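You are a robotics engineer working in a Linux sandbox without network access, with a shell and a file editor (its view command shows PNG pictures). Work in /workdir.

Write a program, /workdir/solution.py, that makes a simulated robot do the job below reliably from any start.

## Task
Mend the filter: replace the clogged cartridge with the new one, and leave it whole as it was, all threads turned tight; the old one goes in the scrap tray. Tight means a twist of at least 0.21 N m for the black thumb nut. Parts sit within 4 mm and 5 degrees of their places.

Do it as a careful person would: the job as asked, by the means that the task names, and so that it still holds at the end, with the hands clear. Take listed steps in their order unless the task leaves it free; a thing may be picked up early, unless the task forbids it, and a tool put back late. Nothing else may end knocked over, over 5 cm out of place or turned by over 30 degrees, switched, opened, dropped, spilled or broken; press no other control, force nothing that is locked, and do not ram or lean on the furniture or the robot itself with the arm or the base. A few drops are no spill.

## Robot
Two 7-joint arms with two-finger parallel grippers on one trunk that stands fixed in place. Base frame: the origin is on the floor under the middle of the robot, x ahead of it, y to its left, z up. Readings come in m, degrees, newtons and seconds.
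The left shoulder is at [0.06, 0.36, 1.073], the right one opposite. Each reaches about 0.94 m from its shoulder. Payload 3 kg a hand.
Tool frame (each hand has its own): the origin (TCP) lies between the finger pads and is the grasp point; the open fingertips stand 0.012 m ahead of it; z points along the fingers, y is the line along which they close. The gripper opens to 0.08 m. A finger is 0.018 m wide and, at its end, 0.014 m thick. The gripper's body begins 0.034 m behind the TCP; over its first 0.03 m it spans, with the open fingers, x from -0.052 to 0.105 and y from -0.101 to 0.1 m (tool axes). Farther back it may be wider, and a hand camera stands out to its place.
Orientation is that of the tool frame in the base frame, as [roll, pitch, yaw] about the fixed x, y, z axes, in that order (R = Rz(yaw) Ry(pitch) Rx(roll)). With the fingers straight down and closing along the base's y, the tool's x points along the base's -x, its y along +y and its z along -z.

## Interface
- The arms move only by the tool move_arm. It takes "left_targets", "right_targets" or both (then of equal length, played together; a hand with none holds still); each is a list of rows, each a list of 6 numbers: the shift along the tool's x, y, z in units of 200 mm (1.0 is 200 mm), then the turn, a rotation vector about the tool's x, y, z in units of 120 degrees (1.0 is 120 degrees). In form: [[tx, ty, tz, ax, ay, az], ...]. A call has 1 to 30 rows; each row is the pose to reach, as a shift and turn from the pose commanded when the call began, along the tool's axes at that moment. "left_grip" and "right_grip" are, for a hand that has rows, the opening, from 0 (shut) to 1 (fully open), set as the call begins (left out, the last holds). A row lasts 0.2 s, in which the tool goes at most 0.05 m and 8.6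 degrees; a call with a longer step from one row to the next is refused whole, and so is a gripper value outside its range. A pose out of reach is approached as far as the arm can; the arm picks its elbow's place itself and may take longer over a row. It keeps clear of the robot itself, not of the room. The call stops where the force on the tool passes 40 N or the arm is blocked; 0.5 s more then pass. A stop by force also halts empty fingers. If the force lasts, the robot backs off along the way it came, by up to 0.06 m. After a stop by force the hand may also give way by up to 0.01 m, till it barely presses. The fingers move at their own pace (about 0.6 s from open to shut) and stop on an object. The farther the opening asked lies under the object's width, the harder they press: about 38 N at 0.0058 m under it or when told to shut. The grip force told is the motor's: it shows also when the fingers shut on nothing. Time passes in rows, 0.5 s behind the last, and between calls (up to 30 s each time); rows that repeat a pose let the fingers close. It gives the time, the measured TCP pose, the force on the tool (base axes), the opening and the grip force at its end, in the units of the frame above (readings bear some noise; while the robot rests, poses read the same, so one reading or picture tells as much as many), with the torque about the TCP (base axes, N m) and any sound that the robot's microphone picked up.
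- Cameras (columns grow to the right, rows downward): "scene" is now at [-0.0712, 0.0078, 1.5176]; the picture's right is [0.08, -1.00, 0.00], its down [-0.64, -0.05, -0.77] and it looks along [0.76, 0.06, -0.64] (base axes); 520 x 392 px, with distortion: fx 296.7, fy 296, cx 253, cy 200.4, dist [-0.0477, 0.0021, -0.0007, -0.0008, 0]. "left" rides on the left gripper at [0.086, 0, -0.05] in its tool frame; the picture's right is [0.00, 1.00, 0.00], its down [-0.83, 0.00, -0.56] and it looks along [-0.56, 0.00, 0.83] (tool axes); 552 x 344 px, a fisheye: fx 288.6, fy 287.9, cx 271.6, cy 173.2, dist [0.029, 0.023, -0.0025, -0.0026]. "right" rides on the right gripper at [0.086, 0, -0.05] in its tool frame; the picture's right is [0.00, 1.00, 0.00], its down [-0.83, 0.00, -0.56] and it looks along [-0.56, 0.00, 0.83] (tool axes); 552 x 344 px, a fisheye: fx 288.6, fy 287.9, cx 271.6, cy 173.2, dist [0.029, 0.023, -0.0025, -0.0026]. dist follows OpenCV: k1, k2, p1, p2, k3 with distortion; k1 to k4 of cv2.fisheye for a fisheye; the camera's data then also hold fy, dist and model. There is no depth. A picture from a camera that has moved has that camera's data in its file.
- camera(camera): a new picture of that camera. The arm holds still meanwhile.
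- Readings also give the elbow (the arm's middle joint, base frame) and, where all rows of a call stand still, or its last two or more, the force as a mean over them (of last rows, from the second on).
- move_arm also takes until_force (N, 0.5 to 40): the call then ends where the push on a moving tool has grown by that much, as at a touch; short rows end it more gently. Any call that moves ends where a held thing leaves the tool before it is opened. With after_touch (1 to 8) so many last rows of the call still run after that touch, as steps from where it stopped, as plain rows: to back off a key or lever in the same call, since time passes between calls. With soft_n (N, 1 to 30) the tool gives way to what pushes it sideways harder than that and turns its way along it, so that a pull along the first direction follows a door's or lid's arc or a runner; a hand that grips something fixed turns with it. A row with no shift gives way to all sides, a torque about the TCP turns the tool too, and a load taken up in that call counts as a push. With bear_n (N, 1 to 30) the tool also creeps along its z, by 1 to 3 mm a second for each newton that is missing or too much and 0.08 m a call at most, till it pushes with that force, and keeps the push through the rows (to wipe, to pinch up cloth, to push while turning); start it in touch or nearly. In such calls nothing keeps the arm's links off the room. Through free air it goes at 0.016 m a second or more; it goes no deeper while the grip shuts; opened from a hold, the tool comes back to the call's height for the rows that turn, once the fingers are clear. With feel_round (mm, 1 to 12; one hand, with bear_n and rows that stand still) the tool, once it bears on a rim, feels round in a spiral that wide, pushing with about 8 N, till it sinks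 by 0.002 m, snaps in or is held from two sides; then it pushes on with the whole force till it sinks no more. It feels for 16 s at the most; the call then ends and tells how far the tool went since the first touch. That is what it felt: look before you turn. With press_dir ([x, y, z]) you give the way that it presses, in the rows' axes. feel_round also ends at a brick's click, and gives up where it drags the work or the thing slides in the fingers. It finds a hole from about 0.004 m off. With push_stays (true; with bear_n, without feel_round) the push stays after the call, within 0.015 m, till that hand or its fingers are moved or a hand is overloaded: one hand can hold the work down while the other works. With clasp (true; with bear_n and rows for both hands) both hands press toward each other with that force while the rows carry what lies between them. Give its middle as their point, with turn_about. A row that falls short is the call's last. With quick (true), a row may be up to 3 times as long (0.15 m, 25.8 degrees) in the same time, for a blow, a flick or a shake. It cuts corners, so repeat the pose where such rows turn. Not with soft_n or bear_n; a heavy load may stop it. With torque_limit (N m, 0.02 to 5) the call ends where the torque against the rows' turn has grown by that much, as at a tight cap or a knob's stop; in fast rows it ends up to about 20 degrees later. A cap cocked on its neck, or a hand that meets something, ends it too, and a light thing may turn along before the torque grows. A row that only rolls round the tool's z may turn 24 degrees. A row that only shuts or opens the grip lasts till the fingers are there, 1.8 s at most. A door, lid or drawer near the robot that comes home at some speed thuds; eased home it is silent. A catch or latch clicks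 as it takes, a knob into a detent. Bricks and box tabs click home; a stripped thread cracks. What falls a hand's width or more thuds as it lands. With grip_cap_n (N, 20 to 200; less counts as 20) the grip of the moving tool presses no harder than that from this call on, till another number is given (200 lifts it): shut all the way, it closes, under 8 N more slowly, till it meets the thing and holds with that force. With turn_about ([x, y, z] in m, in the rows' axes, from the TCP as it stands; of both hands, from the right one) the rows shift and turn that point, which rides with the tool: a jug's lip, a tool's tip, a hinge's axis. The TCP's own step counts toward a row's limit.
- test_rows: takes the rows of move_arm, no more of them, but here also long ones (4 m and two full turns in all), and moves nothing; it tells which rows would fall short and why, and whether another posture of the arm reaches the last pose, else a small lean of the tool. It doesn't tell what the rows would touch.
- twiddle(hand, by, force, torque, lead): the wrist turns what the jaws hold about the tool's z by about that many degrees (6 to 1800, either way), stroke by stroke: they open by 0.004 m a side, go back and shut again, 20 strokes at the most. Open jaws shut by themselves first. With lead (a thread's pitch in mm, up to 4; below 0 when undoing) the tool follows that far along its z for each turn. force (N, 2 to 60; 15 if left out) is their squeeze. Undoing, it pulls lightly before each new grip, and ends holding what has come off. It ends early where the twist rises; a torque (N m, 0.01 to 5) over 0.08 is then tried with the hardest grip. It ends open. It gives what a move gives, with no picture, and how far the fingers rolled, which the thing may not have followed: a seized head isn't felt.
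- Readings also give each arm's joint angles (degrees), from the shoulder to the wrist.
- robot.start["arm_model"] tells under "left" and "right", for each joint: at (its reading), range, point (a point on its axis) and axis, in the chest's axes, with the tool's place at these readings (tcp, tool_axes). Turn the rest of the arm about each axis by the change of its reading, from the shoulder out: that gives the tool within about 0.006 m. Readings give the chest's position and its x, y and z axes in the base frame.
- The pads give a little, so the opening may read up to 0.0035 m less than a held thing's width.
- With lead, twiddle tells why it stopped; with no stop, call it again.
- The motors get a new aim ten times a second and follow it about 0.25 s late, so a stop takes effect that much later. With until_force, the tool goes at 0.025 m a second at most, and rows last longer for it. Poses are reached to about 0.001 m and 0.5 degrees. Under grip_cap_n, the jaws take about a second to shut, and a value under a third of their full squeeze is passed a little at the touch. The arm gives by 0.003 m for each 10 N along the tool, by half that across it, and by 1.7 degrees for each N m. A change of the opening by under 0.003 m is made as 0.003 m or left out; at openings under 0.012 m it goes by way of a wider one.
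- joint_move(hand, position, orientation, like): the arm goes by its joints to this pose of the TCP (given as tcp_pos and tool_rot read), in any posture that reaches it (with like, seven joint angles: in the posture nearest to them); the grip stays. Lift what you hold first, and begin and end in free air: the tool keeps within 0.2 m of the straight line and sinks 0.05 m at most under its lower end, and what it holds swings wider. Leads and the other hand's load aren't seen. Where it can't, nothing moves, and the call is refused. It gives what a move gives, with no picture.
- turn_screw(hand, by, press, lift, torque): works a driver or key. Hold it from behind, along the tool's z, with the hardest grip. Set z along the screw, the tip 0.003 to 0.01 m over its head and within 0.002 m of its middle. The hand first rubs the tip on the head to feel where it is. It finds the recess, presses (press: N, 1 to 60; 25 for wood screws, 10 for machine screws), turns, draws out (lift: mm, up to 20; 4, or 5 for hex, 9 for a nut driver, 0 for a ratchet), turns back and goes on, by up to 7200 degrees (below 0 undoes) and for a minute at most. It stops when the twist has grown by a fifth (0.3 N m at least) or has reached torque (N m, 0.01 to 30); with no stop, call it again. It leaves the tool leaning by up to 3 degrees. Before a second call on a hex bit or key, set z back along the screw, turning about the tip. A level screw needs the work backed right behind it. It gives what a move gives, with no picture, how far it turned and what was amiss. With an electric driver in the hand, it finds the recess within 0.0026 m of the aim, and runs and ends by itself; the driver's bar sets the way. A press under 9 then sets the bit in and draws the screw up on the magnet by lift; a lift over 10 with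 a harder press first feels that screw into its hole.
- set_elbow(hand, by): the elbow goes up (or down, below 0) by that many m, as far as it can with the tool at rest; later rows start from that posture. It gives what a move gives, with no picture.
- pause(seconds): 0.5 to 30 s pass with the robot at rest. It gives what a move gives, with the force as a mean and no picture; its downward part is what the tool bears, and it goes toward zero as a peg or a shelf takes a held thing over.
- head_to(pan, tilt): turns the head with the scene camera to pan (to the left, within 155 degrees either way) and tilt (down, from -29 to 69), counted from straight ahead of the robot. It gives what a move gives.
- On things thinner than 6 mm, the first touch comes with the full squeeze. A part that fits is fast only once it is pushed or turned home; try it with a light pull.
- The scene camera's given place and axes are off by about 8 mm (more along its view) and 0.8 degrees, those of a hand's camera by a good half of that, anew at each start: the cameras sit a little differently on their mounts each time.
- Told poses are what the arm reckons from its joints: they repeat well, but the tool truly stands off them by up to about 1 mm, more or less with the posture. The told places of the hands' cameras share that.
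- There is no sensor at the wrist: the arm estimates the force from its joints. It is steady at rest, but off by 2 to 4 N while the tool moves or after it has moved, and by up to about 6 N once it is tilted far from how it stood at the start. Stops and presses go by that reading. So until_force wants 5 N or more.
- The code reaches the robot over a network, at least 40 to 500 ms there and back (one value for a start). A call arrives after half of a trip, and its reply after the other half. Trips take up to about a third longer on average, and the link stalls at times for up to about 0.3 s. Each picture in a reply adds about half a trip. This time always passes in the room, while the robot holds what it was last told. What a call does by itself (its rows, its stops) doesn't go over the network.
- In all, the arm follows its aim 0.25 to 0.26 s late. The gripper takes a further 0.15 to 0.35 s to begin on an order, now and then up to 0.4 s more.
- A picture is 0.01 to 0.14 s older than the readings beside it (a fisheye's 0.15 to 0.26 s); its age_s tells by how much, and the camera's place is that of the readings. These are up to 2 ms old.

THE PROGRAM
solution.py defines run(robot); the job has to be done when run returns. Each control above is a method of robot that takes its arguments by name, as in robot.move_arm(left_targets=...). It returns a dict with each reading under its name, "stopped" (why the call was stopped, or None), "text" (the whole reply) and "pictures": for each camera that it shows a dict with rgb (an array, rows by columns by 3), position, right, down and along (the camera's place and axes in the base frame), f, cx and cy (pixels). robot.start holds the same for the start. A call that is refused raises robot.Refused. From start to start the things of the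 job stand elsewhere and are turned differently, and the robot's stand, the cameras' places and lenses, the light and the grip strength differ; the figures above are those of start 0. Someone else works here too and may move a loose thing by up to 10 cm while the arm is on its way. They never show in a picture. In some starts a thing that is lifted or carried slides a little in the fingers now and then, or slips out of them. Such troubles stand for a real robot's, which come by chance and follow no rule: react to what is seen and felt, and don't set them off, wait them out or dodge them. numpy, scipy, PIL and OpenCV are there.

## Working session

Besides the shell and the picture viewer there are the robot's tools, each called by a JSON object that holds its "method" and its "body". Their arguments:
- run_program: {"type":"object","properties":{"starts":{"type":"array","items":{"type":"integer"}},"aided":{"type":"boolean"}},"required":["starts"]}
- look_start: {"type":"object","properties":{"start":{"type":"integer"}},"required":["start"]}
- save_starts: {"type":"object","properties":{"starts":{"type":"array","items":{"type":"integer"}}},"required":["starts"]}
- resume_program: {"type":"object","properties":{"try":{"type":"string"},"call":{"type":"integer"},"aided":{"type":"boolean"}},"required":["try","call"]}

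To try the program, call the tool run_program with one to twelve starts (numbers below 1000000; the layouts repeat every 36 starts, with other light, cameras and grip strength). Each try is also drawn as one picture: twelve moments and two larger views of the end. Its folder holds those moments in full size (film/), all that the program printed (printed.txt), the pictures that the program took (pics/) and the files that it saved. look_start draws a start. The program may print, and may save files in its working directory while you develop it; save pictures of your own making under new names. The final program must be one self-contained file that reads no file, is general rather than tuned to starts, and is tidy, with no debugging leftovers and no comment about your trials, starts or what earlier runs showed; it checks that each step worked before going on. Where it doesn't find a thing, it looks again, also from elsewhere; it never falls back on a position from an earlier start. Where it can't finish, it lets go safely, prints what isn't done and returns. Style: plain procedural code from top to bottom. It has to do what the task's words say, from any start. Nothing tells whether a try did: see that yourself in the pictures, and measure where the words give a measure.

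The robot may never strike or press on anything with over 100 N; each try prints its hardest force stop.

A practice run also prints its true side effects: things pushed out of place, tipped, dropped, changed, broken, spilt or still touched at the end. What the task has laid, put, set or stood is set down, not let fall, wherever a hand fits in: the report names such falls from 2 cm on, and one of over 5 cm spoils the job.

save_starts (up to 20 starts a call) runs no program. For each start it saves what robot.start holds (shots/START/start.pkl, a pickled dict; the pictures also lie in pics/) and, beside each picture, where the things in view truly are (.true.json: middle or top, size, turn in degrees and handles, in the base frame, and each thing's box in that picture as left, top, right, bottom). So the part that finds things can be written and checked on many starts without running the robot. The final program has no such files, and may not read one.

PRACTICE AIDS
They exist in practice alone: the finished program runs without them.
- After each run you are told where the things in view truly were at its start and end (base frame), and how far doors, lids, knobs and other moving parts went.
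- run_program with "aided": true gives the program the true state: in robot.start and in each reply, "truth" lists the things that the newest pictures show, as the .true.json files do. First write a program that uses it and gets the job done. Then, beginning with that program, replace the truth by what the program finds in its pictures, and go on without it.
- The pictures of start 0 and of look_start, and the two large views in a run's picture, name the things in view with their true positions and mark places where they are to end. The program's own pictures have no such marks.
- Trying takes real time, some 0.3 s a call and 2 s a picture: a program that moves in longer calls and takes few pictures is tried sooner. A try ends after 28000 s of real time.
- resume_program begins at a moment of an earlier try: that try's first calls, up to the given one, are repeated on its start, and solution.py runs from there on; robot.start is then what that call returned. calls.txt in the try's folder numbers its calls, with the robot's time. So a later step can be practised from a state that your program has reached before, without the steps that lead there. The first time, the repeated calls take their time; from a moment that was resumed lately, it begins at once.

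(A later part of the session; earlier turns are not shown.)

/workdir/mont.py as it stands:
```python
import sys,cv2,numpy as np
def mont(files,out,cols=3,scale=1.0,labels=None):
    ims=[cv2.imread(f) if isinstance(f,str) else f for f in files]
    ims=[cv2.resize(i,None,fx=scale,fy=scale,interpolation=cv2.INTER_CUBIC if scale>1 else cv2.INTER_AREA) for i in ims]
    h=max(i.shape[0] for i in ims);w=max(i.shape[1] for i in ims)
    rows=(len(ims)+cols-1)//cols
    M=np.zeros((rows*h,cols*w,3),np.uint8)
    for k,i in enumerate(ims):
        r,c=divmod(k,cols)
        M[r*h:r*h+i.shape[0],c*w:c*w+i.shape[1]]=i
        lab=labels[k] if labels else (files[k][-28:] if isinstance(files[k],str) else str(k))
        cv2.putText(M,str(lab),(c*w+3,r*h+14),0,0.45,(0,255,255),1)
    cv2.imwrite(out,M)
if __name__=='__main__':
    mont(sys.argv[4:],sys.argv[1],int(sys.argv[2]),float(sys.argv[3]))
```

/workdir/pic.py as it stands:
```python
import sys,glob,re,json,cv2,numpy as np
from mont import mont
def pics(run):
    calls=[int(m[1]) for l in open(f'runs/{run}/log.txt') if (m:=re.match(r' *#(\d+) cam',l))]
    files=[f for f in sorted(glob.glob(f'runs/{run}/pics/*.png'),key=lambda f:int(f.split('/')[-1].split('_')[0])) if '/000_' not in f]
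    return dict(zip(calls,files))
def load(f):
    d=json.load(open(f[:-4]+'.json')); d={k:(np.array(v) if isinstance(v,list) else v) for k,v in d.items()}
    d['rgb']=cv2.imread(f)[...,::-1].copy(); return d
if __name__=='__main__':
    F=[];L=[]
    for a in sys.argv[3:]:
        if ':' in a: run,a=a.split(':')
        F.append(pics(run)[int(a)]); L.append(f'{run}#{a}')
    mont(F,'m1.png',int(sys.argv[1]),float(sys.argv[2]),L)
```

{"method": "run_program", "body": {"starts": [144,146,152,155,156,157,159,162,168,170,173,176]}}

```text
start 144: the program ran to its end; ended at 882 s after 277 calls; force stops 0; side effects: none; picture: runs/023_start144/film.png
truly, at the start (base frame, m): new cartridge middle [0.807, -0.16, 0.876], turned -47.0 degrees; black carbon block middle [0.754, -0.024, 0.946], turned -45.0 degrees; blue sealing disc middle [0.754, -0.024, 0.972], turned -45.0 degrees; clear filter housing middle [0.754, -0.024, 0.929], turned -45.0 degrees; black thumb nut middle [0.754, -0.024, 0.993], turned -45.0 degrees; clogged cartridge middle [0.754, -0.024, 0.9], turned -45.0 degrees; filter scrap top [0.626, 0.153, 0.854], turned -45.0 degrees; scrap tray middle [0.626, 0.153, 0.863], turned -45.0 degrees
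truly, at the end (base frame, m): new cartridge middle [0.755, -0.024, 0.9], turned -29.0 degrees; black carbon block middle [0.754, -0.024, 0.946], turned -44.0 degrees; blue sealing disc middle [0.754, -0.023, 0.972], turned -44.0 degrees; clear filter housing middle [0.754, -0.023, 0.929], turned -45.0 degrees; black thumb nut middle [0.754, -0.024, 0.993], turned -141.0 degrees; clogged cartridge middle [0.626, 0.15, 0.88], turned -54.0 degrees; filter scrap top [0.626, 0.153, 0.854], turned -45.0 degrees; scrap tray middle [0.626, 0.153, 0.863], turned -45.0 degrees
truly, parts that move: top beach drawer slides from 0 (shut) to 290 (open) mm: 0 at the start, 0 to 0 on the way, 0 at the end; second beach drawer slides from 0 (shut) to 290 (open) mm: 0 at the start, 0 to 0 on the way, 0 at the end; water bottle pump slides from 0 (shut) to 22 (open) mm: -0 at the start, -0 to -0 on the way, -0 at the end; top table linen drawer slides from 0 (shut) to 290 (open) mm: 0 at the start, 0 to 0 on the way, 0 at the end
The filter is mended.

start 146: the program ran to its end; ended at 872 s after 272 calls; force stops 0; side effects: none; picture: runs/023_start146/film.png
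truly, at the start (base frame, m): new cartridge middle [0.665, -0.222, 0.876], turned -12.0 degrees; black carbon block middle [0.766, -0.05, 0.946], turned -90.0 degrees; blue sealing disc middle [0.766, -0.05, 0.972], turned -90.0 degrees; clear filter housing middle [0.766, -0.05, 0.929], turned -90.0 degrees; black thumb nut middle [0.766, -0.05, 0.993], turned -90.0 degrees; clogged cartridge middle [0.766, -0.05, 0.9], turned -90.0 degrees; filter scrap top [0.801, 0.165, 0.854], turned -90.0 degrees
truly, at the end (base frame, m): new cartridge middle [0.767, -0.05, 0.9], turned -8.0 degrees; black carbon block middle [0.766, -0.049, 0.946], turned -90.0 degrees; blue sealing disc middle [0.766, -0.049, 0.972], turned -90.0 degrees; clear filter housing middle [0.766, -0.05, 0.929], turned -90.0 degrees; black thumb nut middle [0.766, -0.05, 0.993], turned -152.0 degrees; clogged cartridge middle [0.8, 0.167, 0.88], turned -68.0 degrees; filter scrap top [0.801, 0.165, 0.854], turned -90.0 degrees; water bottle with pump middle [0.848, -0.52, 1.09], turned -90.0 degrees
truly, parts that move: top beach drawer slides from 0 (shut) to 290 (open) mm: 0 at the start, 0 to 0 on the way, 0 at the end; second beach drawer slides from 0 (shut) to 290 (open) mm: 0 at the start, 0 to 0 on the way, 0 at the end; top table linen drawer slides from 0 (shut) to 290 (open) mm: 0 at the start, 0 to 0 on the way, 0 at the end
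The filter is mended.

start 152: the program ran to its end; ended at 943 s after 284 calls; force stops 0; side effects: none; picture: runs/023_start152/film.png
truly, at the start (base frame, m): new cartridge middle [0.66, -0.197, 0.876], turned 24.0 degrees; black carbon block middle [0.716, -0.05, 0.946], turned -90.0 degrees; blue sealing disc middle [0.716, -0.05, 0.972], turned -90.0 degrees; clear filter housing middle [0.716, -0.05, 0.929], turned -90.0 degrees; black thumb nut middle [0.716, -0.05, 0.993], turned -90.0 degrees; clogged cartridge middle [0.716, -0.05, 0.9], turned -90.0 degrees; filter scrap top [0.751, 0.165, 0.854], turned -90.0 degrees; water bottle with pump middle [0.798, -0.52, 1.09], turned -90.0 degrees; scrap tray middle [0.751, 0.165, 0.863], turned -90.0 degrees; water bottle pump middle [0.836, -0.52, 1.365], slid to -0.0 (shut 0.0, open 0.022); water filter base middle [0.716, -0.05, 0.925], turned -90.0 degrees; water filter leaflet middle [0.921, -0.104, 0.983], turned -94.0 degrees
truly, at the end (base frame, m): new cartridge middle [0.717, -0.05, 0.9], turned 28.0 degrees; black carbon block middle [0.716, -0.051, 0.946], turned -91.0 degrees; blue sealing disc middle [0.716, -0.05, 0.972], turned -90.0 degrees; clear filter housing middle [0.716, -0.05, 0.929], turned -90.0 degrees; black thumb nut middle [0.716, -0.05, 0.993], turned -154.0 degrees; clogged cartridge middle [0.75, 0.164, 0.88], turned -67.0 degrees; filter scrap top [0.751, 0.165, 0.854], turned -90.0 degrees; water bottle with pump middle [0.798, -0.52, 1.09], turned -90.0 degrees; scrap tray middle [0.751, 0.165, 0.863], turned -90.0 degrees; water bottle pump middle [0.836, -0.52, 1.365], slid to -0.0 (shut 0.0, open 0.022)
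truly, parts that move: water bottle pump slides from 0 (shut) to 22 (open) mm: -0 at the start, -0 to -0 on the way, -0 at the end; top beach drawer slides from 0 (shut) to 290 (open) mm: 0 at the start, 0 to 0 on the way, 0 at the end; second beach drawer slides from 0 (shut) to 290 (open) mm: 0 at the start, 0 to 0 on the way, 0 at the end; top table linen drawer slides from 0 (shut) to 290 (open) mm: 0 at the start, 0 to 0 on the way, 0 at the end
The filter is mended.

start 155: the program ran to its end; ended at 1153 s after 428 calls; force stops 0; side effects: none; picture: runs/023_start155/film.png
truly, at the start (base frame, m): new cartridge middle [0.665, -0.085, 0.876], turned 138.0 degrees; black carbon block middle [0.716, 0.1, 0.946], turned -90.0 degrees; blue sealing disc middle [0.716, 0.1, 0.972], turned -90.0 degrees; clear filter housing middle [0.716, 0.1, 0.929], turned -90.0 degrees; black thumb nut middle [0.716, 0.1, 0.993], turned -90.0 degrees; clogged cartridge middle [0.716, 0.1, 0.9], turned -90.0 degrees; filter scrap top [0.751, 0.315, 0.854], turned -90.0 degrees; water bottle with pump middle [0.798, -0.37, 1.09], turned -90.0 degrees; water bottle pump middle [0.836, -0.37, 1.365], slid to -0.0 (shut 0.0, open 0.022); water filter base middle [0.716, 0.1, 0.925], turned -90.0 degrees
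truly, at the end (base frame, m): new cartridge middle [0.717, 0.1, 0.9], turned 150.0 degrees; black carbon block middle [0.716, 0.1, 0.946], turned -89.0 degrees; blue sealing disc middle [0.716, 0.1, 0.972], turned -92.0 degrees; clear filter housing middle [0.716, 0.099, 0.929], turned -15.0 degrees; black thumb nut middle [0.716, 0.1, 0.993], turned 23.0 degrees; clogged cartridge middle [0.748, 0.315, 0.88], turned -78.0 degrees; filter scrap top [0.751, 0.315, 0.854], turned -90.0 degrees; water bottle with pump middle [0.798, -0.37, 1.09], turned -90.0 degrees; scrap tray middle [0.751, 0.315, 0.863], turned -90.0 degrees; water bottle pump middle [0.836, -0.37, 1.365], slid to -0.0 (shut 0.0, open 0.022)
truly, parts that move: water bottle pump slides from 0 (shut) to 22 (open) mm: -0 at the start, -0 to -0 on the way, -0 at the end; top beach drawer slides from 0 (shut) to 290 (open) mm: 0 at the start, 0 to 0 on the way, 0 at the end; second beach drawer slides from 0 (shut) to 290 (open) mm: 0 at the start, 0 to 0 on the way, 0 at the end; top table linen drawer slides from 0 (shut) to 290 (open) mm: 0 at the start, 0 to 0 on the way, 0 at the end; second table linen drawer slides from 0 (shut) to 290 (open) mm: 0 at the start, 0 to 0 on the way, 0 at the end
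The filter is mended.

start 156: the program ran to its end; ended at 919 s after 285 calls; force stops 0; side effects: none; picture: runs/023_start156/film.png
truly, at the start (base frame, m): new cartridge middle [0.717, -0.172, 0.876], turned -94.0 degrees; black carbon block middle [0.716, -0.05, 0.946], turned -90.0 degrees; blue sealing disc middle [0.716, -0.05, 0.972], turned -90.0 degrees; clear filter housing middle [0.716, -0.05, 0.929], turned -90.0 degrees; black thumb nut middle [0.716, -0.05, 0.993], turned -90.0 degrees; clogged cartridge middle [0.716, -0.05, 0.9], turned -90.0 degrees; filter scrap top [0.751, 0.165, 0.854], turned -90.0 degrees; scrap tray middle [0.751, 0.165, 0.863], turned -90.0 degrees; water filter base middle [0.716, -0.05, 0.925], turned -90.0 degrees
truly, at the end (base frame, m): new cartridge middle [0.717, -0.049, 0.9], turned -94.0 degrees; black carbon block middle [0.716, -0.05, 0.946], turned -90.0 degrees; blue sealing disc middle [0.716, -0.05, 0.972], turned -95.0 degrees; clear filter housing middle [0.716, -0.049, 0.929], turned -89.0 degrees; black thumb nut middle [0.716, -0.05, 0.993], turned 143.0 degrees; clogged cartridge middle [0.749, 0.165, 0.88], turned -68.0 degrees; filter scrap top [0.751, 0.165, 0.854], turned -90.0 degrees; water bottle with pump middle [0.798, -0.52, 1.09], turned -90.0 degrees; scrap tray middle [0.751, 0.165, 0.863], turned -90.0 degrees; water bottle pump middle [0.836, -0.52, 1.365], slid to -0.0 (shut 0.0, open 0.022)
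truly, parts that move: water bottle pump slides from 0 (shut) to 22 (open) mm: -0 at the start, -0 to -0 on the way, -0 at the end; top beach drawer slides from 0 (shut) to 290 (open) mm: 0 at the start, 0 to 0 on the way, 0 at the end; second beach drawer slides from 0 (shut) to 290 (open) mm: 0 at the start, 0 to 0 on the way, 0 at the end; top table linen drawer slides from 0 (shut) to 290 (open) mm: 0 at the start, 0 to 0 on the way, 0 at the end
The filter is mended.

start 157: the program ran to its end; ended at 959 s after 278 calls; force stops 0; side effects: none; picture: runs/023_start157/film.png
truly, at the start (base frame, m): new cartridge middle [0.795, -0.185, 0.876], turned -42.0 degrees; black carbon block middle [0.716, 0.1, 0.946], turned -90.0 degrees; blue sealing disc middle [0.716, 0.1, 0.972], turned -90.0 degrees; clear filter housing middle [0.716, 0.1, 0.929], turned -90.0 degrees; black thumb nut middle [0.716, 0.1, 0.993], turned -90.0 degrees; clogged cartridge middle [0.716, 0.1, 0.9], turned -90.0 degrees; filter scrap top [0.751, 0.315, 0.854], turned -90.0 degrees; water bottle with pump middle [0.798, -0.37, 1.09], turned -90.0 degrees; water filter base middle [0.716, 0.1, 0.925], turned -90.0 degrees
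truly, at the end (base frame, m): new cartridge middle [0.717, 0.1, 0.9], turned -2.0 degrees; black carbon block middle [0.717, 0.1, 0.946], turned -90.0 degrees; clear filter housing middle [0.716, 0.1, 0.929], turned -90.0 degrees; black thumb nut middle [0.716, 0.1, 0.993], turned -10.0 degrees; clogged cartridge middle [0.748, 0.314, 0.88], turned -78.0 degrees; filter scrap top [0.751, 0.315, 0.854], turned -90.0 degrees; water bottle with pump middle [0.798, -0.37, 1.09], turned -90.0 degrees; scrap tray middle [0.751, 0.315, 0.863], turned -90.0 degrees; water bottle pump middle [0.836, -0.37, 1.365], slid to -0.0 (shut 0.0, open 0.022)
truly, parts that move: top beach drawer slides from 0 (shut) to 290 (open) mm: 0 at the start, 0 to 0 on the way, 0 at the end; second beach drawer slides from 0 (shut) to 290 (open) mm: 0 at the start, 0 to 0 on the way, 0 at the end; top table linen drawer slides from 0 (shut) to 290 (open) mm: 0 at the start, 0 to 0 on the way, 0 at the end; second table linen drawer slides from 0 (shut) to 290 (open) mm: 0 at the start, 0 to 0 on the way, 0 at the end; water bottle pump slides from 0 (shut) to 22 (open) mm: -0 at the start, -0 to -0 on the way, -0 at the end
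The filter is mended.

start 159: the program ran to its end; ended at 880 s after 273 calls; force stops 0; side effects: none; picture: runs/023_start159/film.png
truly, at the start (base frame, m): new cartridge middle [0.83, -0.215, 0.876], turned 68.0 degrees; black carbon block middle [0.766, 0.05, 0.946], turned -90.0 degrees; blue sealing disc middle [0.766, 0.05, 0.972], turned -90.0 degrees; clear filter housing middle [0.766, 0.05, 0.929], turned -90.0 degrees; black thumb nut middle [0.766, 0.05, 0.993], turned -90.0 degrees; clogged cartridge middle [0.766, 0.05, 0.9], turned -90.0 degrees; filter scrap top [0.801, 0.265, 0.854], turned -90.0 degrees; water bottle with pump middle [0.848, -0.42, 1.09], turned -90.0 degrees
truly, at the end (base frame, m): new cartridge middle [0.766, 0.05, 0.9], turned 87.0 degrees; black carbon block middle [0.767, 0.05, 0.946], turned -89.0 degrees; clear filter housing middle [0.767, 0.05, 0.929], turned -90.0 degrees; black thumb nut middle [0.766, 0.05, 0.993], turned -74.0 degrees; clogged cartridge middle [0.799, 0.263, 0.88], turned -98.0 degrees; filter scrap top [0.801, 0.265, 0.854], turned -90.0 degrees; water bottle with pump middle [0.848, -0.42, 1.09], turned -90.0 degrees; scrap tray middle [0.801, 0.265, 0.863], turned -90.0 degrees; water bottle pump middle [0.886, -0.42, 1.365], slid to -0.0 (shut 0.0, open 0.022)
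truly, parts that move: top beach drawer slides from 0 (shut) to 290 (open) mm: 0 at the start, 0 to 0 on the way, 0 at the end; second beach drawer slides from 0 (shut) to 290 (open) mm: 0 at the start, 0 to 0 on the way, 0 at the end; top table linen drawer slides from 0 (shut) to 290 (open) mm: 0 at the start, 0 to 0 on the way, 0 at the end; second table linen drawer slides from 0 (shut) to 290 (open) mm: 0 at the start, 0 to 0 on the way, 0 at the end; water bottle pump slides from 0 (shut) to 22 (open) mm: -0 at the start, -0 to -0 on the way, -0 at the end
The filter is mended.

start 162: the program ran to its end; ended at 539 s after 200 calls; force stops 0; side effects: none; picture: runs/023_start162/film.png
truly, at the start (base frame, m): new cartridge middle [0.87, -0.316, 0.876], turned 158.0 degrees; black carbon block middle [0.716, -0.05, 0.946], turned -90.0 degrees; blue sealing disc middle [0.716, -0.05, 0.972], turned -90.0 degrees; clear filter housing middle [0.716, -0.05, 0.929], turned -90.0 degrees; black thumb nut middle [0.716, -0.05, 0.993], turned -90.0 degrees; clogged cartridge middle [0.716, -0.05, 0.9], turned -90.0 degrees; filter scrap top [0.751, 0.165, 0.854], turned -90.0 degrees; scrap tray middle [0.751, 0.165, 0.863], turned -90.0 degrees; water filter base middle [0.716, -0.05, 0.925], turned -90.0 degrees; water bottle with pump middle [0.798, -0.52, 1.09], turned -90.0 degrees
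truly, at the end (base frame, m): new cartridge middle [0.955, -0.359, 0.876], turned 156.0 degrees; black carbon block middle [0.61, -0.019, 0.87], turned -81.0 degrees; blue sealing disc middle [0.642, 0.056, 0.856], turned -97.0 degrees; clear filter housing middle [0.655, -0.44, 0.905], turned -123.0 degrees; black thumb nut middle [0.641, -0.155, 0.859], turned -112.0 degrees; clogged cartridge middle [0.748, 0.166, 0.88], turned -68.0 degrees; filter scrap top [0.751, 0.165, 0.854], turned -90.0 degrees; water bottle with pump middle [0.798, -0.52, 1.09], turned -90.0 degrees; water bottle pump middle [0.836, -0.52, 1.365], slid to -0.0 (shut 0.0, open 0.022); scrap tray middle [0.751, 0.165, 0.863], turned -90.0 degrees
truly, parts that move: top beach drawer slides from 0 (shut) to 290 (open) mm: 0 at the start, 0 to 0 on the way, 0 at the end; top table linen drawer slides from 0 (shut) to 290 (open) mm: 0 at the start, 0 to 0 on the way, 0 at the end; second beach drawer slides from 0 (shut) to 290 (open) mm: 0 at the start, 0 to 0 on the way, 0 at the end; second table linen drawer slides from 0 (shut) to 290 (open) mm: 0 at the start, 0 to 0 on the way, 0 at the end; water bottle pump slides from 0 (shut) to 22 (open) mm: -0 at the start, -0 to -0 on the way, -0 at the end
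The filter is not mended: the new cartridge could not be brought to its place. On the rod: nothing.

start 168: the program ran to its end; ended at 886 s after 273 calls; force stops 0; side effects: none; picture: runs/023_start168/film.png
truly, at the start (base frame, m): new cartridge middle [0.804, -0.06, 0.876], turned -54.0 degrees; black carbon block middle [0.766, 0.1, 0.946], turned -90.0 degrees; blue sealing disc middle [0.766, 0.1, 0.972], turned -90.0 degrees; clear filter housing middle [0.766, 0.1, 0.929], turned -90.0 degrees; black thumb nut middle [0.766, 0.1, 0.993], turned -90.0 degrees; clogged cartridge middle [0.766, 0.1, 0.9], turned -90.0 degrees; filter scrap top [0.801, 0.315, 0.854], turned -90.0 degrees
truly, at the end (base frame, m): new cartridge middle [0.767, 0.1, 0.9], turned -43.0 degrees; black carbon block middle [0.766, 0.1, 0.946], turned -91.0 degrees; clear filter housing middle [0.766, 0.1, 0.929], turned -90.0 degrees; black thumb nut middle [0.766, 0.1, 0.993], turned -21.0 degrees; clogged cartridge middle [0.799, 0.316, 0.88], turned -80.0 degrees; filter scrap top [0.801, 0.315, 0.854], turned -90.0 degrees; water bottle with pump middle [0.848, -0.37, 1.09], turned -90.0 degrees; scrap tray middle [0.801, 0.315, 0.863], turned -90.0 degrees
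truly, parts that move: top beach drawer slides from 0 (shut) to 290 (open) mm: 0 at the start, 0 to 0 on the way, 0 at the end; second beach drawer slides from 0 (shut) to 290 (open) mm: 0 at the start, 0 to 0 on the way, 0 at the end; top table linen drawer slides from 0 (shut) to 290 (open) mm: 0 at the start, 0 to 0 on the way, 0 at the end
The filter is mended.

start 170: the program ran to its end; ended at 855 s after 269 calls; force stops 0; side effects: none; picture: runs/023_start170/film.png
truly, at the start (base frame, m): new cartridge middle [0.753, -0.19, 0.876], turned 119.0 degrees; black carbon block middle [0.716, -0.05, 0.946], turned -90.0 degrees; blue sealing disc middle [0.716, -0.05, 0.972], turned -90.0 degrees; clear filter housing middle [0.716, -0.05, 0.929], turned -90.0 degrees; black thumb nut middle [0.716, -0.05, 0.993], turned -90.0 degrees; clogged cartridge middle [0.716, -0.05, 0.9], turned -90.0 degrees; filter scrap top [0.751, 0.165, 0.854], turned -90.0 degrees; water bottle with pump middle [0.798, -0.52, 1.09], turned -90.0 degrees; scrap tray middle [0.751, 0.165, 0.863], turned -90.0 degrees; water filter base middle [0.716, -0.05, 0.925], turned -90.0 degrees; water filter leaflet middle [0.924, -0.051, 0.983], turned -91.0 degrees
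truly, at the end (base frame, m): new cartridge middle [0.717, -0.05, 0.9], turned 130.0 degrees; black carbon block middle [0.716, -0.05, 0.946], turned -90.0 degrees; blue sealing disc middle [0.717, -0.05, 0.972], turned -88.0 degrees; clear filter housing middle [0.716, -0.05, 0.929], turned -86.0 degrees; black thumb nut middle [0.716, -0.05, 0.993], turned 169.0 degrees; clogged cartridge middle [0.75, 0.163, 0.88], turned -68.0 degrees; filter scrap top [0.751, 0.165, 0.854], turned -90.0 degrees; water bottle with pump middle [0.798, -0.52, 1.09], turned -90.0 degrees; scrap tray middle [0.751, 0.165, 0.863], turned -90.0 degrees; water bottle pump middle [0.836, -0.52, 1.365], slid to -0.0 (shut 0.0, open 0.022)
truly, parts that move: top beach drawer slides from 0 (shut) to 290 (open) mm: 0 at the start, 0 to 0 on the way, 0 at the end; top table linen drawer slides from 0 (shut) to 290 (open) mm: 0 at the start, 0 to 0 on the way, 0 at the end; second beach drawer slides from 0 (shut) to 290 (open) mm: 0 at the start, 0 to 0 on the way, 0 at the end; water bottle pump slides from 0 (shut) to 22 (open) mm: -0 at the start, -0 to -0 on the way, -0 at the end
The filter is mended.

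start 173: the program ran to its end; ended at 917 s after 272 calls; force stops 0; side effects: none; picture: runs/023_start173/film.png
truly, at the start (base frame, m): new cartridge middle [0.743, -0.077, 0.876], turned 25.0 degrees; black carbon block middle [0.766, 0.05, 0.946], turned -90.0 degrees; blue sealing disc middle [0.766, 0.05, 0.972], turned -90.0 degrees; clear filter housing middle [0.766, 0.05, 0.929], turned -90.0 degrees; black thumb nut middle [0.766, 0.05, 0.993], turned -90.0 degrees; clogged cartridge middle [0.766, 0.05, 0.9], turned -90.0 degrees; filter scrap top [0.801, 0.265, 0.854], turned -90.0 degrees; scrap tray middle [0.801, 0.265, 0.863], turned -90.0 degrees; water filter base middle [0.766, 0.05, 0.925], turned -90.0 degrees
truly, at the end (base frame, m): new cartridge middle [0.766, 0.051, 0.9], turned 32.0 degrees; black carbon block middle [0.767, 0.05, 0.946], turned -88.0 degrees; blue sealing disc middle [0.767, 0.05, 0.972], turned -91.0 degrees; clear filter housing middle [0.766, 0.05, 0.929], turned -90.0 degrees; black thumb nut middle [0.766, 0.05, 0.993], turned -32.0 degrees; clogged cartridge middle [0.797, 0.265, 0.88], turned -61.0 degrees; filter scrap top [0.801, 0.265, 0.854], turned -90.0 degrees; water bottle with pump middle [0.848, -0.42, 1.09], turned -90.0 degrees; scrap tray middle [0.801, 0.265, 0.863], turned -90.0 degrees; water bottle pump middle [0.886, -0.42, 1.365], slid to -0.0 (shut 0.0, open 0.022)
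truly, parts that move: water bottle pump slides from 0 (shut) to 22 (open) mm: -0 at the start, -0 to -0 on the way, -0 at the end; top beach drawer slides from 0 (shut) to 290 (open) mm: 0 at the start, 0 to 0 on the way, 0 at the end; second beach drawer slides from 0 (shut) to 290 (open) mm: 0 at the start, 0 to 0 on the way, 0 at the end; top table linen drawer slides from 0 (shut) to 290 (open) mm: 0 at the start, 0 to 0 on the way, 0 at the end
The filter is mended.

start 176: the program ran to its end; ended at 922 s after 293 calls; force stops 0; side effects: none; picture: runs/023_start176/film.png
truly, at the start (base frame, m): new cartridge middle [0.715, -0.147, 0.876], turned -2.0 degrees; black carbon block middle [0.716, 0.05, 0.946], turned -90.0 degrees; blue sealing disc middle [0.716, 0.05, 0.972], turned -90.0 degrees; clear filter housing middle [0.716, 0.05, 0.929], turned -90.0 degrees; black thumb nut middle [0.716, 0.05, 0.993], turned -90.0 degrees; clogged cartridge middle [0.716, 0.05, 0.9], turned -90.0 degrees; filter scrap top [0.751, 0.265, 0.854], turned -90.0 degrees; scrap tray middle [0.751, 0.265, 0.863], turned -90.0 degrees; water bottle with pump middle [0.798, -0.42, 1.09], turned -90.0 degrees; water filter base middle [0.716, 0.05, 0.925], turned -90.0 degrees; water bottle pump middle [0.836, -0.42, 1.365], slid to -0.0 (shut 0.0, open 0.022); water filter leaflet middle [0.925, 0.077, 0.983], turned -86.0 degrees
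truly, at the end (base frame, m): new cartridge middle [0.717, 0.05, 0.9], turned 5.0 degrees; black carbon block middle [0.716, 0.05, 0.946], turned 179.0 degrees; blue sealing disc middle [0.716, 0.05, 0.972], turned -91.0 degrees; clear filter housing middle [0.715, 0.05, 0.929], turned -120.0 degrees; black thumb nut middle [0.716, 0.05, 0.993], turned 26.0 degrees; clogged cartridge middle [0.75, 0.268, 0.88], turned -85.0 degrees; filter scrap top [0.751, 0.265, 0.854], turned -90.0 degrees; water bottle with pump middle [0.798, -0.42, 1.09], turned -90.0 degrees; scrap tray middle [0.751, 0.265, 0.863], turned -90.0 degrees; water bottle pump middle [0.836, -0.42, 1.365], slid to -0.0 (shut 0.0, open 0.022)
truly, parts that move: water bottle pump slides from 0 (shut) to 22 (open) mm: -0 at the start, -0 to -0 on the way, -0 at the end; top beach drawer slides from 0 (shut) to 290 (open) mm: 0 at the start, 0 to 0 on the way, 0 at the end; top table linen drawer slides from 0 (shut) to 290 (open) mm: 0 at the start, 0 to 0 on the way, 0 at the end; second beach drawer slides from 0 (shut) to 290 (open) mm: 0 at the start, 0 to 0 on the way, 0 at the end; second table linen drawer slides from 0 (shut) to 290 (open) mm: 0 at the start, 0 to 0 on the way, 0 at the end
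The filter is mended.
```

```bash
cd /workdir; python3 anom.py 023 | cut -c1-130 | head -90
```

```text
023_start144 7 7 7 11 1 1 0
023_start146 7 7 7 2 23 1 0
023_start152 7 7 7 2 1 1 0
     #131[old discard] search tray
023_start155 7 7 7 2 1 1 1
     #205[housing on] search housing
     #208[housing on] take False
     #213[housing on] search housing
     #224[housing on] take False
     #229[housing on] search housing
     #238[housing on] take False
     #243[housing on] search housing
     #254[housing on] take False
     #259[housing on] search housing
     #262[housing on] take False
     #267[housing on] search housing
     #356[housing on] take False
     #361[housing on] take False
023_start156 7 7 7 2 26 0 0
023_start157 7 7 7 2 1 1 0
023_start159 7 7 7 63 2 1 0
023_start162 
     #142[new on] search new cartridge
     #150[new on] take False
     #154[new on] search new cartridge
     #157[new on] take False
     #161[new on] search new cartridge
     #164[new on] take False
     #168[new on] search new cartridge
     #171[new on] take False
     #175[new on] search new cartridge
     #178[new on] take False
     #182[new on] search new cartridge
     #185[new on] take False
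     #189[new on] search new cartridge
     #192[new on] take False
     #196[new on] search new cartridge
     #199[new on] take False
023_start168 7 7 7 12 2 1 0
023_start170 7 7 7 2 1 1 1
     #214[housing on] STOP stopped in row 3 (right hand): it sank and bears again, or is held fro
     #239[nut on] STOP stopped in row 3 (right hand): it sank and bears again, or is held fro
023_start173 7 7 7 2 1 1 0
023_start176 7 7 7 2 1 1 0
     #237[housing on] STOP stopped in row 3 (left hand): it sank and bears again, or is held from
```

View /workdir/runs/023_start162/film.png

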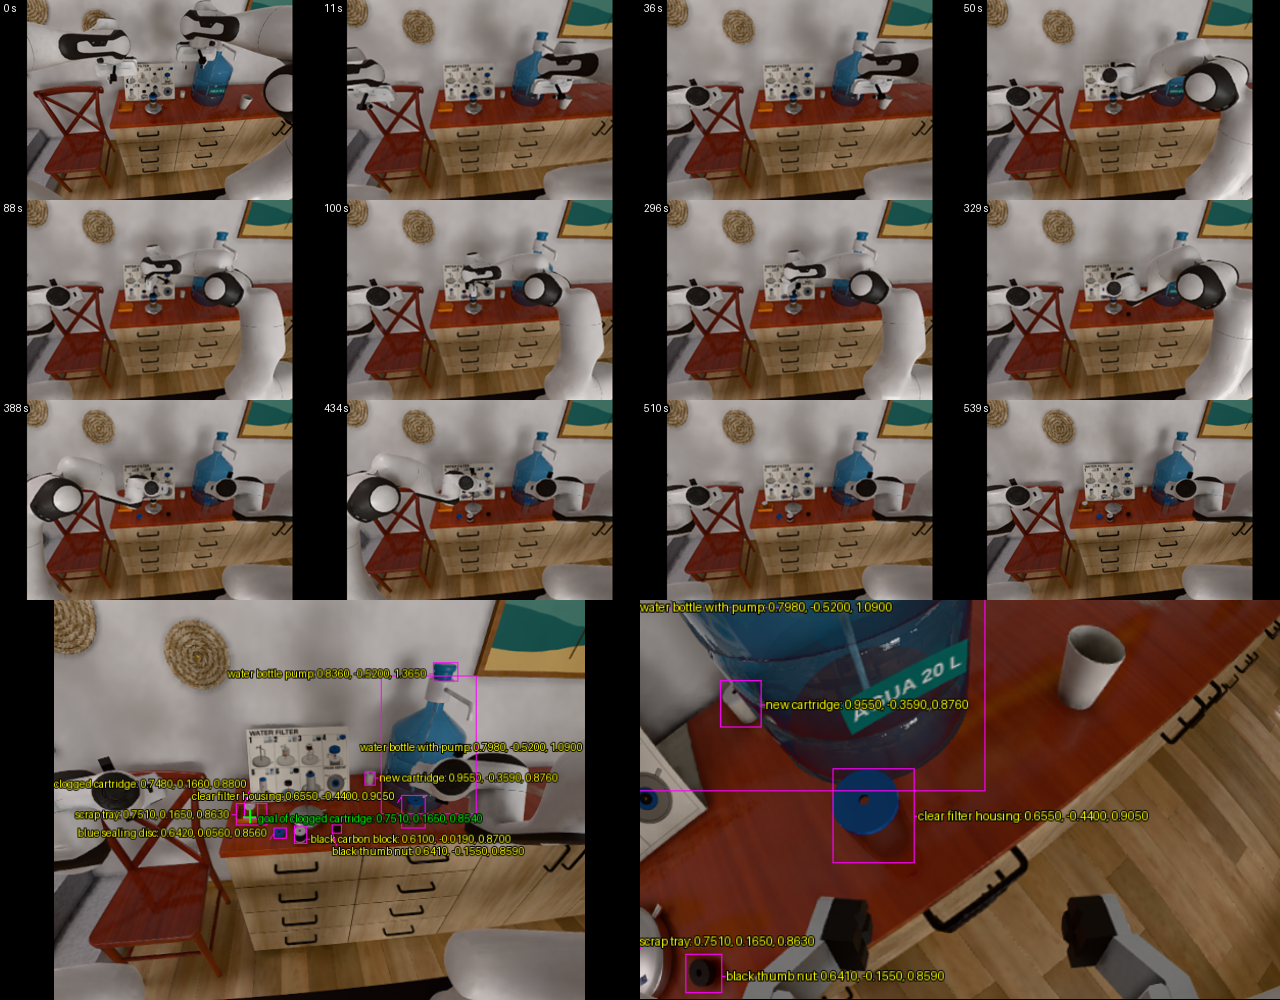

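```bash
cd /workdir && python3 lg.py 023_start162 n 134 160 | grep -v "^ *#[0-9]* cam \w* *$" | cut -c1-140; python3 lg.py 023_start155 v | awk '/carry housing park/{f=1} f' | grep -m2 "set_down \[";  python3 lg.py 023_start155 v 196 380 | grep -v "None$\|parking_place" | cut -c1-120 | head -70
```

```text
  #134 joint_move R position=(0.480,-0.440,1.110) orientation=(180.000,0.000,180.000) like=(-8,-23,-2,136) t=453 [0.4796 -0.4395 1.1100] h-1
  #135 mv R rows=1 grip=0.800 t=454 [0.4796 -0.4396 1.1099] h-180.0 l0.2 gap63.6 Tz-0.01 F [-1,0,1]
  #136 mv L rows=12 t=458 [0.5200 0.4398 1.1110] h35.8 l56.7 gap63.6  F [-1,-1,0]
  #137 mv R rows=4 t=459 [0.3699 -0.4403 1.1099] h-180.1 l0.0 gap63.6 Tz-0.07 F [1,1,-1]
  #138 mv R rows=17 t=464 [0.7604 -0.3149 1.1091] h-265.8 l-0.2 gap63.6 Tz-0.05 F [-1,0,0]
  #139 mv R rows=4 t=465 [0.8707 -0.3161 1.1094] h-265.8 l-0.2 gap63.6 Tz-0.17 F [1,1,-1]
  #140 mv R rows=6 t=467 [0.8721 -0.3166 0.9376] h-266.3 l-0.2 gap63.6 Tz-0.04 F [-1,0,2]
  #142 cam right   = spot new None
  > search new
   #143 mv R rows=6 t=471 [0.8712 -0.3162 1.1104] h-266.3 l-0.2 gap63.6 Tz-0.24 F [-1,1,-1]
   #144 mv R rows=4 t=472 [0.7617 -0.3163 1.1094] h-266.3 l-0.2 gap63.6 Tz-0.08 F [-1,-1,0]
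   #145 mv R rows=17 t=477 [0.3695 -0.4403 1.1110] h-179.9 l0.2 gap63.6 Tz-0.11 F [1,2,0]
   #146 mv R rows=4 t=479 [0.4794 -0.4403 1.1112] h-180.0 l-0.1 gap63.6 Tz-0.26 F [0,1,0]
   #147 joint_move R position=(0.520,-0.440,1.110) orientation=(180.000,-57.000,-36.000) like=(-9,-29,-1,154) t=483 [0.5198 -0.4398 1.1107] 
   #148 mv R rows=5 t=484 [0.5551 -0.3158 1.0690] h-21.8 l57.1 gap63.6  F [1,0,0]
   #150 cam right    = spot new [0.9560 -0.3586 0.9020]
  < search True
 < take False
 > take new 0.015
  #151 mv R rows=5 t=488 [0.5196 -0.4401 1.1095] h-36.6 l56.8 gap63.6  F [0,2,0]
  #152 mv R rows=1 grip=0.800 t=489 [0.5195 -0.4403 1.1095] h-36.6 l56.9 gap63.6  F [0,1,0]
  #154 cam right   = spot new None
  > search new
   #155 mv R rows=4 t=492 [0.5535 -0.3582 1.0699] h-26.8 l57.2 gap63.6  F [0,0,1]
   #157 cam right    = spot new [0.9554 -0.3584 0.9020]
  < search True
 < take False
 > take new 0.015
  #158 mv R rows=4 t=495 [0.5205 -0.4398 1.1104] h-35.8 l56.7 gap63.6  F [1,2,1]
  #159 mv R rows=1 grip=0.800 t=496 [0.5207 -0.4402 1.1099] h-35.7 l56.8 gap63.6  F [1,1,1]
  > set_down [0.7473 -0.0505 0.9600] 0.009 #74 t334
  > set_down [0.6572 0.2200 0.8620] 0.009 #91 t363
  = spot base [0.7170 0.1000 0.8675]
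 < thread_on True
> carry housing thread_on #199 t534
 > take housing 0.015 #199 t534
  > search housing #205 t545
   = spot housing [0.7177 -0.0501 0.9600]
  < search True
 < take False
 > take housing 0.015 #208 t549
  > search housing #213 t559
   = spot housing [0.7175 -0.0501 0.9600]
  < search True
  > grip right housing [0.7175 -0.0501 0.9600] [0.7145 -0.0500 0.9430] [-1.7665 57.0000 0.0000] #217 t566
  < grip False
 < take False
 > take housing 0.015 #224 t575
  > search housing #229 t584
   = spot housing [0.7176 -0.0499 0.9600]
  < search True
  > grip right housing [0.7176 -0.0499 0.9600] [0.7146 -0.0498 0.9430] [-1.7570 57.0000 0.0000] #233 t591
  < grip False
 < take False
 > take housing 0.015 #238 t599
  > search housing #243 t608
   = spot housing [0.7177 -0.0498 0.9600]
  < search True
  > grip right housing [0.7177 -0.0498 0.9600] [0.7147 -0.0497 0.9430] [-1.7470 57.0000 0.0000] #247 t615
  < grip False
 < take False
 > take housing 0.015 #254 t624
  > search housing #259 t633
   = spot housing [0.6952 -0.0319 0.9600]
  < search True
 < take False
 > take housing 0.015 #262 t636
  > search housing #267 t646
  < search False
  > stand_up housing #286 t677
   > spot_lying (view,view,view,view) housing #305 t708
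   < spot_lying (2.499,[0.7136 -0.0195 0.8790],336)
   > take_lying housing [0.7136 -0.0195 0.8790] 336 ((0,-26.000,0.045)) #305 t708
   > take_lying housing [0.7136 -0.0195 0.8790] 336 ((0,-12,-0.045),(0,-12,0),(0,-12,0.045),(0,0,-0.045)) #305 t708
    > grip right housing [0.6633 0.0029 0.8790] [0.7547 -0.0378 0.8840] [-204.0000 0.0000 0.0000] #309 t722
    < grip True
   < take_lying (180,0,0.045)
   > lay_aside (180,0,0.045) (0,-26.000,0.045) #315 t732
   > spot_lying (view,view,view,view) housing #340 t784
   < spot_lying (3.313,[0.6604 -0.1916 0.8790],156)
   > take_lying housing [0.6604 -0.1916 0.8790] 156 ((0,-26.000,0.045)) #340 t784
    > grip right housing [0.6101 -0.1692 0.8790] [0.6193 -0.1733 0.8840] [-204.0000 -26.0000 0.0000] #344 t798
    < grip True
   < take_lying (0,-26.000,0.045)
   > park #352 t815
    > set_down [0.7470 -0.0500 0.9600] 0.009 #352 t815
    < set_down True
   < park True
  < stand_up True
 < take False
 > take housing 0.015 #356 t824
  = spot housing [0.7346 -0.0532 0.9600]
 < take False
 > take housing 0.015 #361 t833
  = spot housing [0.7347 -0.0532 0.9600]
  > grip right housing [0.7347 -0.0532 0.9600] [0.7317 -0.0531 0.9430] [-2.5414 57.0000 0.0000] #366 t844
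  < grip True
 < take True
 > thread_on #370 t851
  > aim_at_rod [8.0017 57.0000 0.0000] #370 t851
   > check_grip view #373 t854
   < grip [0.6224 0.0875 1.1212]
```

```bash
cd /workdir && python3 lg.py 023_start155 n 68 80 | cut -c1-130; python3 lg.py 023_start155 n 199 224 | grep -v "^ *#[0-9]* cam \w* *$" | cut -c1-140;  python3 lg.py 023_start155 n 247 256 | cut -c1-140; python3 pic.py 3 0.8 023_start155:205 208 213 229 259 262
```

```text
  #68 cam right   = spot base [0.7173 0.0995 0.8675]
  > grip right housing [0.7173 0.0995 0.9840] [0.7143 0.0991 0.9670] [8.0035 57.0000 0.0000]
   #69 mv R rows=1 t=322 [0.7142 0.0989 1.0339] h7.5 l57.3 gap80.0  F [0,-4,2]
   #70 mv R rows=3 uf=14 t=326 [0.7138 0.0995 0.9664] h8.1 l57.0 gap80.0  F [-1,-3,3]
   #71 mv R rows=1 t=326 [0.7142 0.0982 0.9675] h8.1 l56.9 gap80.0  F [-1,-2,0]
   #72 mv R rows=1 t=327 [0.7147 0.1000 0.9667] h8.1 l56.9 gap80.0  F [-1,-4,0]
   #73 mv R rows=1 grip=0.000 t=329 [0.7147 0.1000 0.9668] h8.0 l57.0 gap57.0  F [-2,-4,0]
  < grip True
 < take True
 > lift
  #74 mv R rows=19 t=334 [0.7149 0.0998 1.1135] h8.0 l57.0 gap57.0  F [-2,-2,2]
 > park
  = parking_place housing [0.7473 -0.0505 0.9600]
  > set_down [0.7473 -0.0505 0.9600] 0.009
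   #75 mv R rows=6 t=336 [0.7446 -0.0499 1.1138] h-2.6 l56.7 gap57.0  F [0,-4,1]
   #76 mv R rows=5 t=337 [0.7462 -0.0484 0.9729] h-2.7 l57.2 gap57.0  F [-2,-3,1]
   #77 mv R rows=2 uf=9 t=339 [0.7450 -0.0506 0.9427] h-3.3 l57.2 gap57.0  F [-1,-4,2]
   #78 mv R rows=1 grip=1.000 t=340 [0.7447 -0.0507 0.9419] h-3.3 l57.2 gap80.0  F [-2,-3,1]
   #79 mv R rows=3 t=342 [0.7442 -0.0506 0.9868] h-3.3 l57.1 gap80.0  F [-1,-2,3]
  < set_down True
 < park True
> carry disc park
 > take disc 0.015
  #80 joint_move L position=(0.520,0.440,1.110) orientation=(180.000,-57.000,36.000) like=(-9,-29,-1,154) t=344 [0.5198 0.4398 1.1
  #199 cam left   = spot housing None
  = spot base [0.7170 0.1000 0.8675]
 < thread_on True
> carry housing thread_on
 > take housing 0.015
  #200 mv R rows=1 grip=1.000 t=537 [0.5203 -0.4397 1.1096] h-36.2 l56.7 gap80.0  F [-1,-3,0]
  #201 mv L rows=14 t=540 [0.5222 0.4412 1.1102] h36.0 l56.9 gap64.4  F [0,0,0]
  #202 joint_move L position=(0.520,0.440,1.110) orientation=(180.000,-57.000,36.000) like=(-9,-29,-1,154) t=542 [0.5198 0.4396 1.1096] h36.
  #203 mv R rows=16 t=545 [0.7454 -0.0522 0.9932] h-2.9 l57.1 gap80.0  F [0,-1,0]
  #205 cam right   = spot housing None
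  > search housing
   #206 mv R rows=7 t=549 [0.5509 -0.0517 1.0700] h5.2 l56.8 gap80.0  F [-1,-4,1]
   #208 cam right    = spot housing [0.7177 -0.0501 0.9600]
  < search True
 < take False
 > take housing 0.015
  #209 mv R rows=14 t=554 [0.5221 -0.4408 1.1094] h-36.1 l57.0 gap80.0  F [0,0,0]
  #210 mv R rows=1 grip=1.000 t=555 [0.5222 -0.4404 1.1092] h-36.0 l57.0 gap80.0  F [0,0,0]
  #211 mv R rows=16 t=559 [0.7158 -0.0508 0.9933] h-1.8 l56.9 gap80.0  F [-3,-3,2]
  #213 cam right   = spot housing None
  > search housing
   #214 mv R rows=7 t=562 [0.5508 -0.0502 1.0696] h5.0 l57.2 gap80.0  F [-1,-3,0]
   #216 cam right    = spot housing [0.7175 -0.0501 0.9600]
  < search True
  #217 mv R rows=6 t=566 [0.7152 -0.0487 0.9948] h-1.1 l56.6 gap80.0  F [-1,-2,1]
  > grip right housing [0.7175 -0.0501 0.9600] [0.7145 -0.0500 0.9430] [-1.7665 57.0000 0.0000]
   #218 mv R rows=1 t=566 [0.7141 -0.0495 0.9943] h-1.7 l57.2 gap80.0  F [0,-2,0]
   #219 mv R rows=2 uf=14 t=569 [0.7142 -0.0498 0.9430] h-2.5 l57.1 gap80.0  F [-1,-2,1]
   #220 mv R rows=1 t=570 [0.7140 -0.0498 0.9431] h-1.2 l57.2 gap80.0  F [-2,-2,2]
   #221 mv R rows=1 t=571 [0.7153 -0.0510 0.9434] h-1.7 l56.7 gap80.0  F [0,-2,2]
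   #222 mv R rows=1 grip=0.000 t=572 [0.7152 -0.0509 0.9433] h-1.7 l56.7 gap0.0  F [0,-2,2]
   #223 mv R rows=1 grip=1.000 t=574 [0.7152 -0.0510 0.9433] h-1.7 l56.7 gap79.8  F [0,-2,2]
   #224 mv R rows=3 t=575 [0.7146 -0.0508 0.9885] h-1.6 l56.6 gap79.8  F [0,-2,0]
  < grip False
 < take False
 > take housing 0.015
  #247 mv R rows=6 t=615 [0.7141 -0.0496 0.9948] h-1.7 l56.7 gap79.8  F [-2,-2,1]
  > grip right housing [0.7177 -0.0498 0.9600] [0.7147 -0.0497 0.9430] [-1.7470 57.0000 0.0000]
   #248 mv R rows=1 t=616 [0.7141 -0.0499 0.9947] h-1.7 l56.8 gap79.8  F [-2,-1,0]
   #249 mv R rows=2 uf=14 t=618 [0.7158 -0.0501 0.9431] h-1.3 l57.3 gap79.8  F [-3,-4,2]
   #250 mv R rows=1 t=619 [0.7137 -0.0492 0.9424] h-2.2 l57.1 gap79.8  F [-2,-3,0]
   #251 mv R rows=1 t=620 [0.7153 -0.0506 0.9431] h-1.3 l56.7 gap79.8  F [-2,-4,0]
   #252 mv R rows=1 grip=0.000 t=622 [0.7153 -0.0507 0.9435] h-1.2 l57.0 gap0.0  F [-1,-4,2]
   #253 mv R rows=1 grip=1.000 t=623 [0.7152 -0.0507 0.9435] h-1.2 l57.0 gap80.0  F [-1,-4,2]
   #254 mv R rows=3 t=624 [0.7158 -0.0503 0.9883] h-1.2 l56.9 gap80.0  F [0,-3,2]
  < grip False
 < take False
 > take housing 0.015
  #255 mv R rows=16 t=628 [0.5190 -0.4406 1.1089] h-36.0 l57.2 gap80.0  F [-1,-2,3]
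  #256 mv R rows=1 grip=1.000 t=629 [0.5192 -0.4401 1.1090] h-36.0 l57.2 gap80.0  F [-1,-2,2]
```

View /workdir/m1.png

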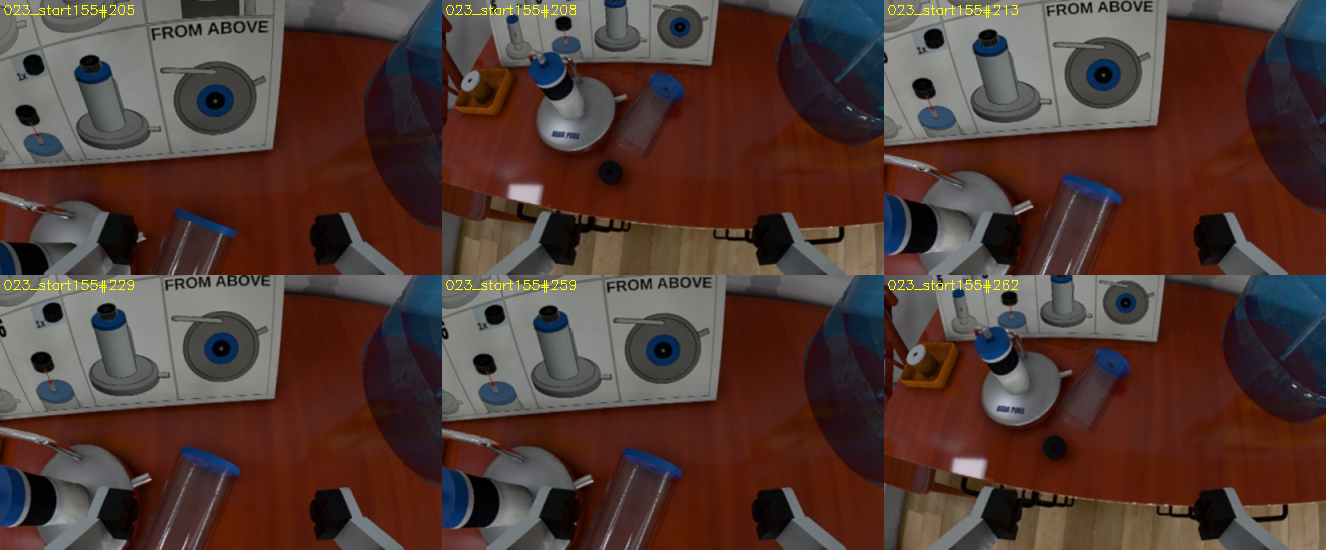

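```bash
cd /workdir && grep "cam" runs/023_start155/log.txt | awk '{print $1$3}' | sed 's/#//' | tr '\n' ' ' | cut -c1-330; echo; ls runs/023_start155/film; grep -i "thud\|sound" runs/023_start155/log.txt | cut -c1-50,150-300 | head -5; python3 pic.py 3 0.8 023_start155:68 86 101 116 143 151
```

```text
4left 8right 12right 15right 18right 21right 27left 30left 33left 36left 42left 46left 50left 68right 85left 102left 118left 126left 133left 135left 141right 150right 159right 164left 171left 178left 183left 190left 199left 205right 208right 213right 216right 229right 232right 243right 246right 259right 262right 267right 270righ

00_0s.png
01_25s.png
02_48s.png
03_90s.png
04_294s.png
05_353s.png
06_441s.png
07_516s.png
08_642s.png
09_795s.png
10_984s.png
11_1153s.pngTraceback (most recent call last):
  File "/workdir/pic.py", line 14, in <module>
    F.append(pics(run)[int(a)]); L.append(f'{run}#{a}')
             ~~~~~~~~~^^^^^^^^
KeyError: 86
```

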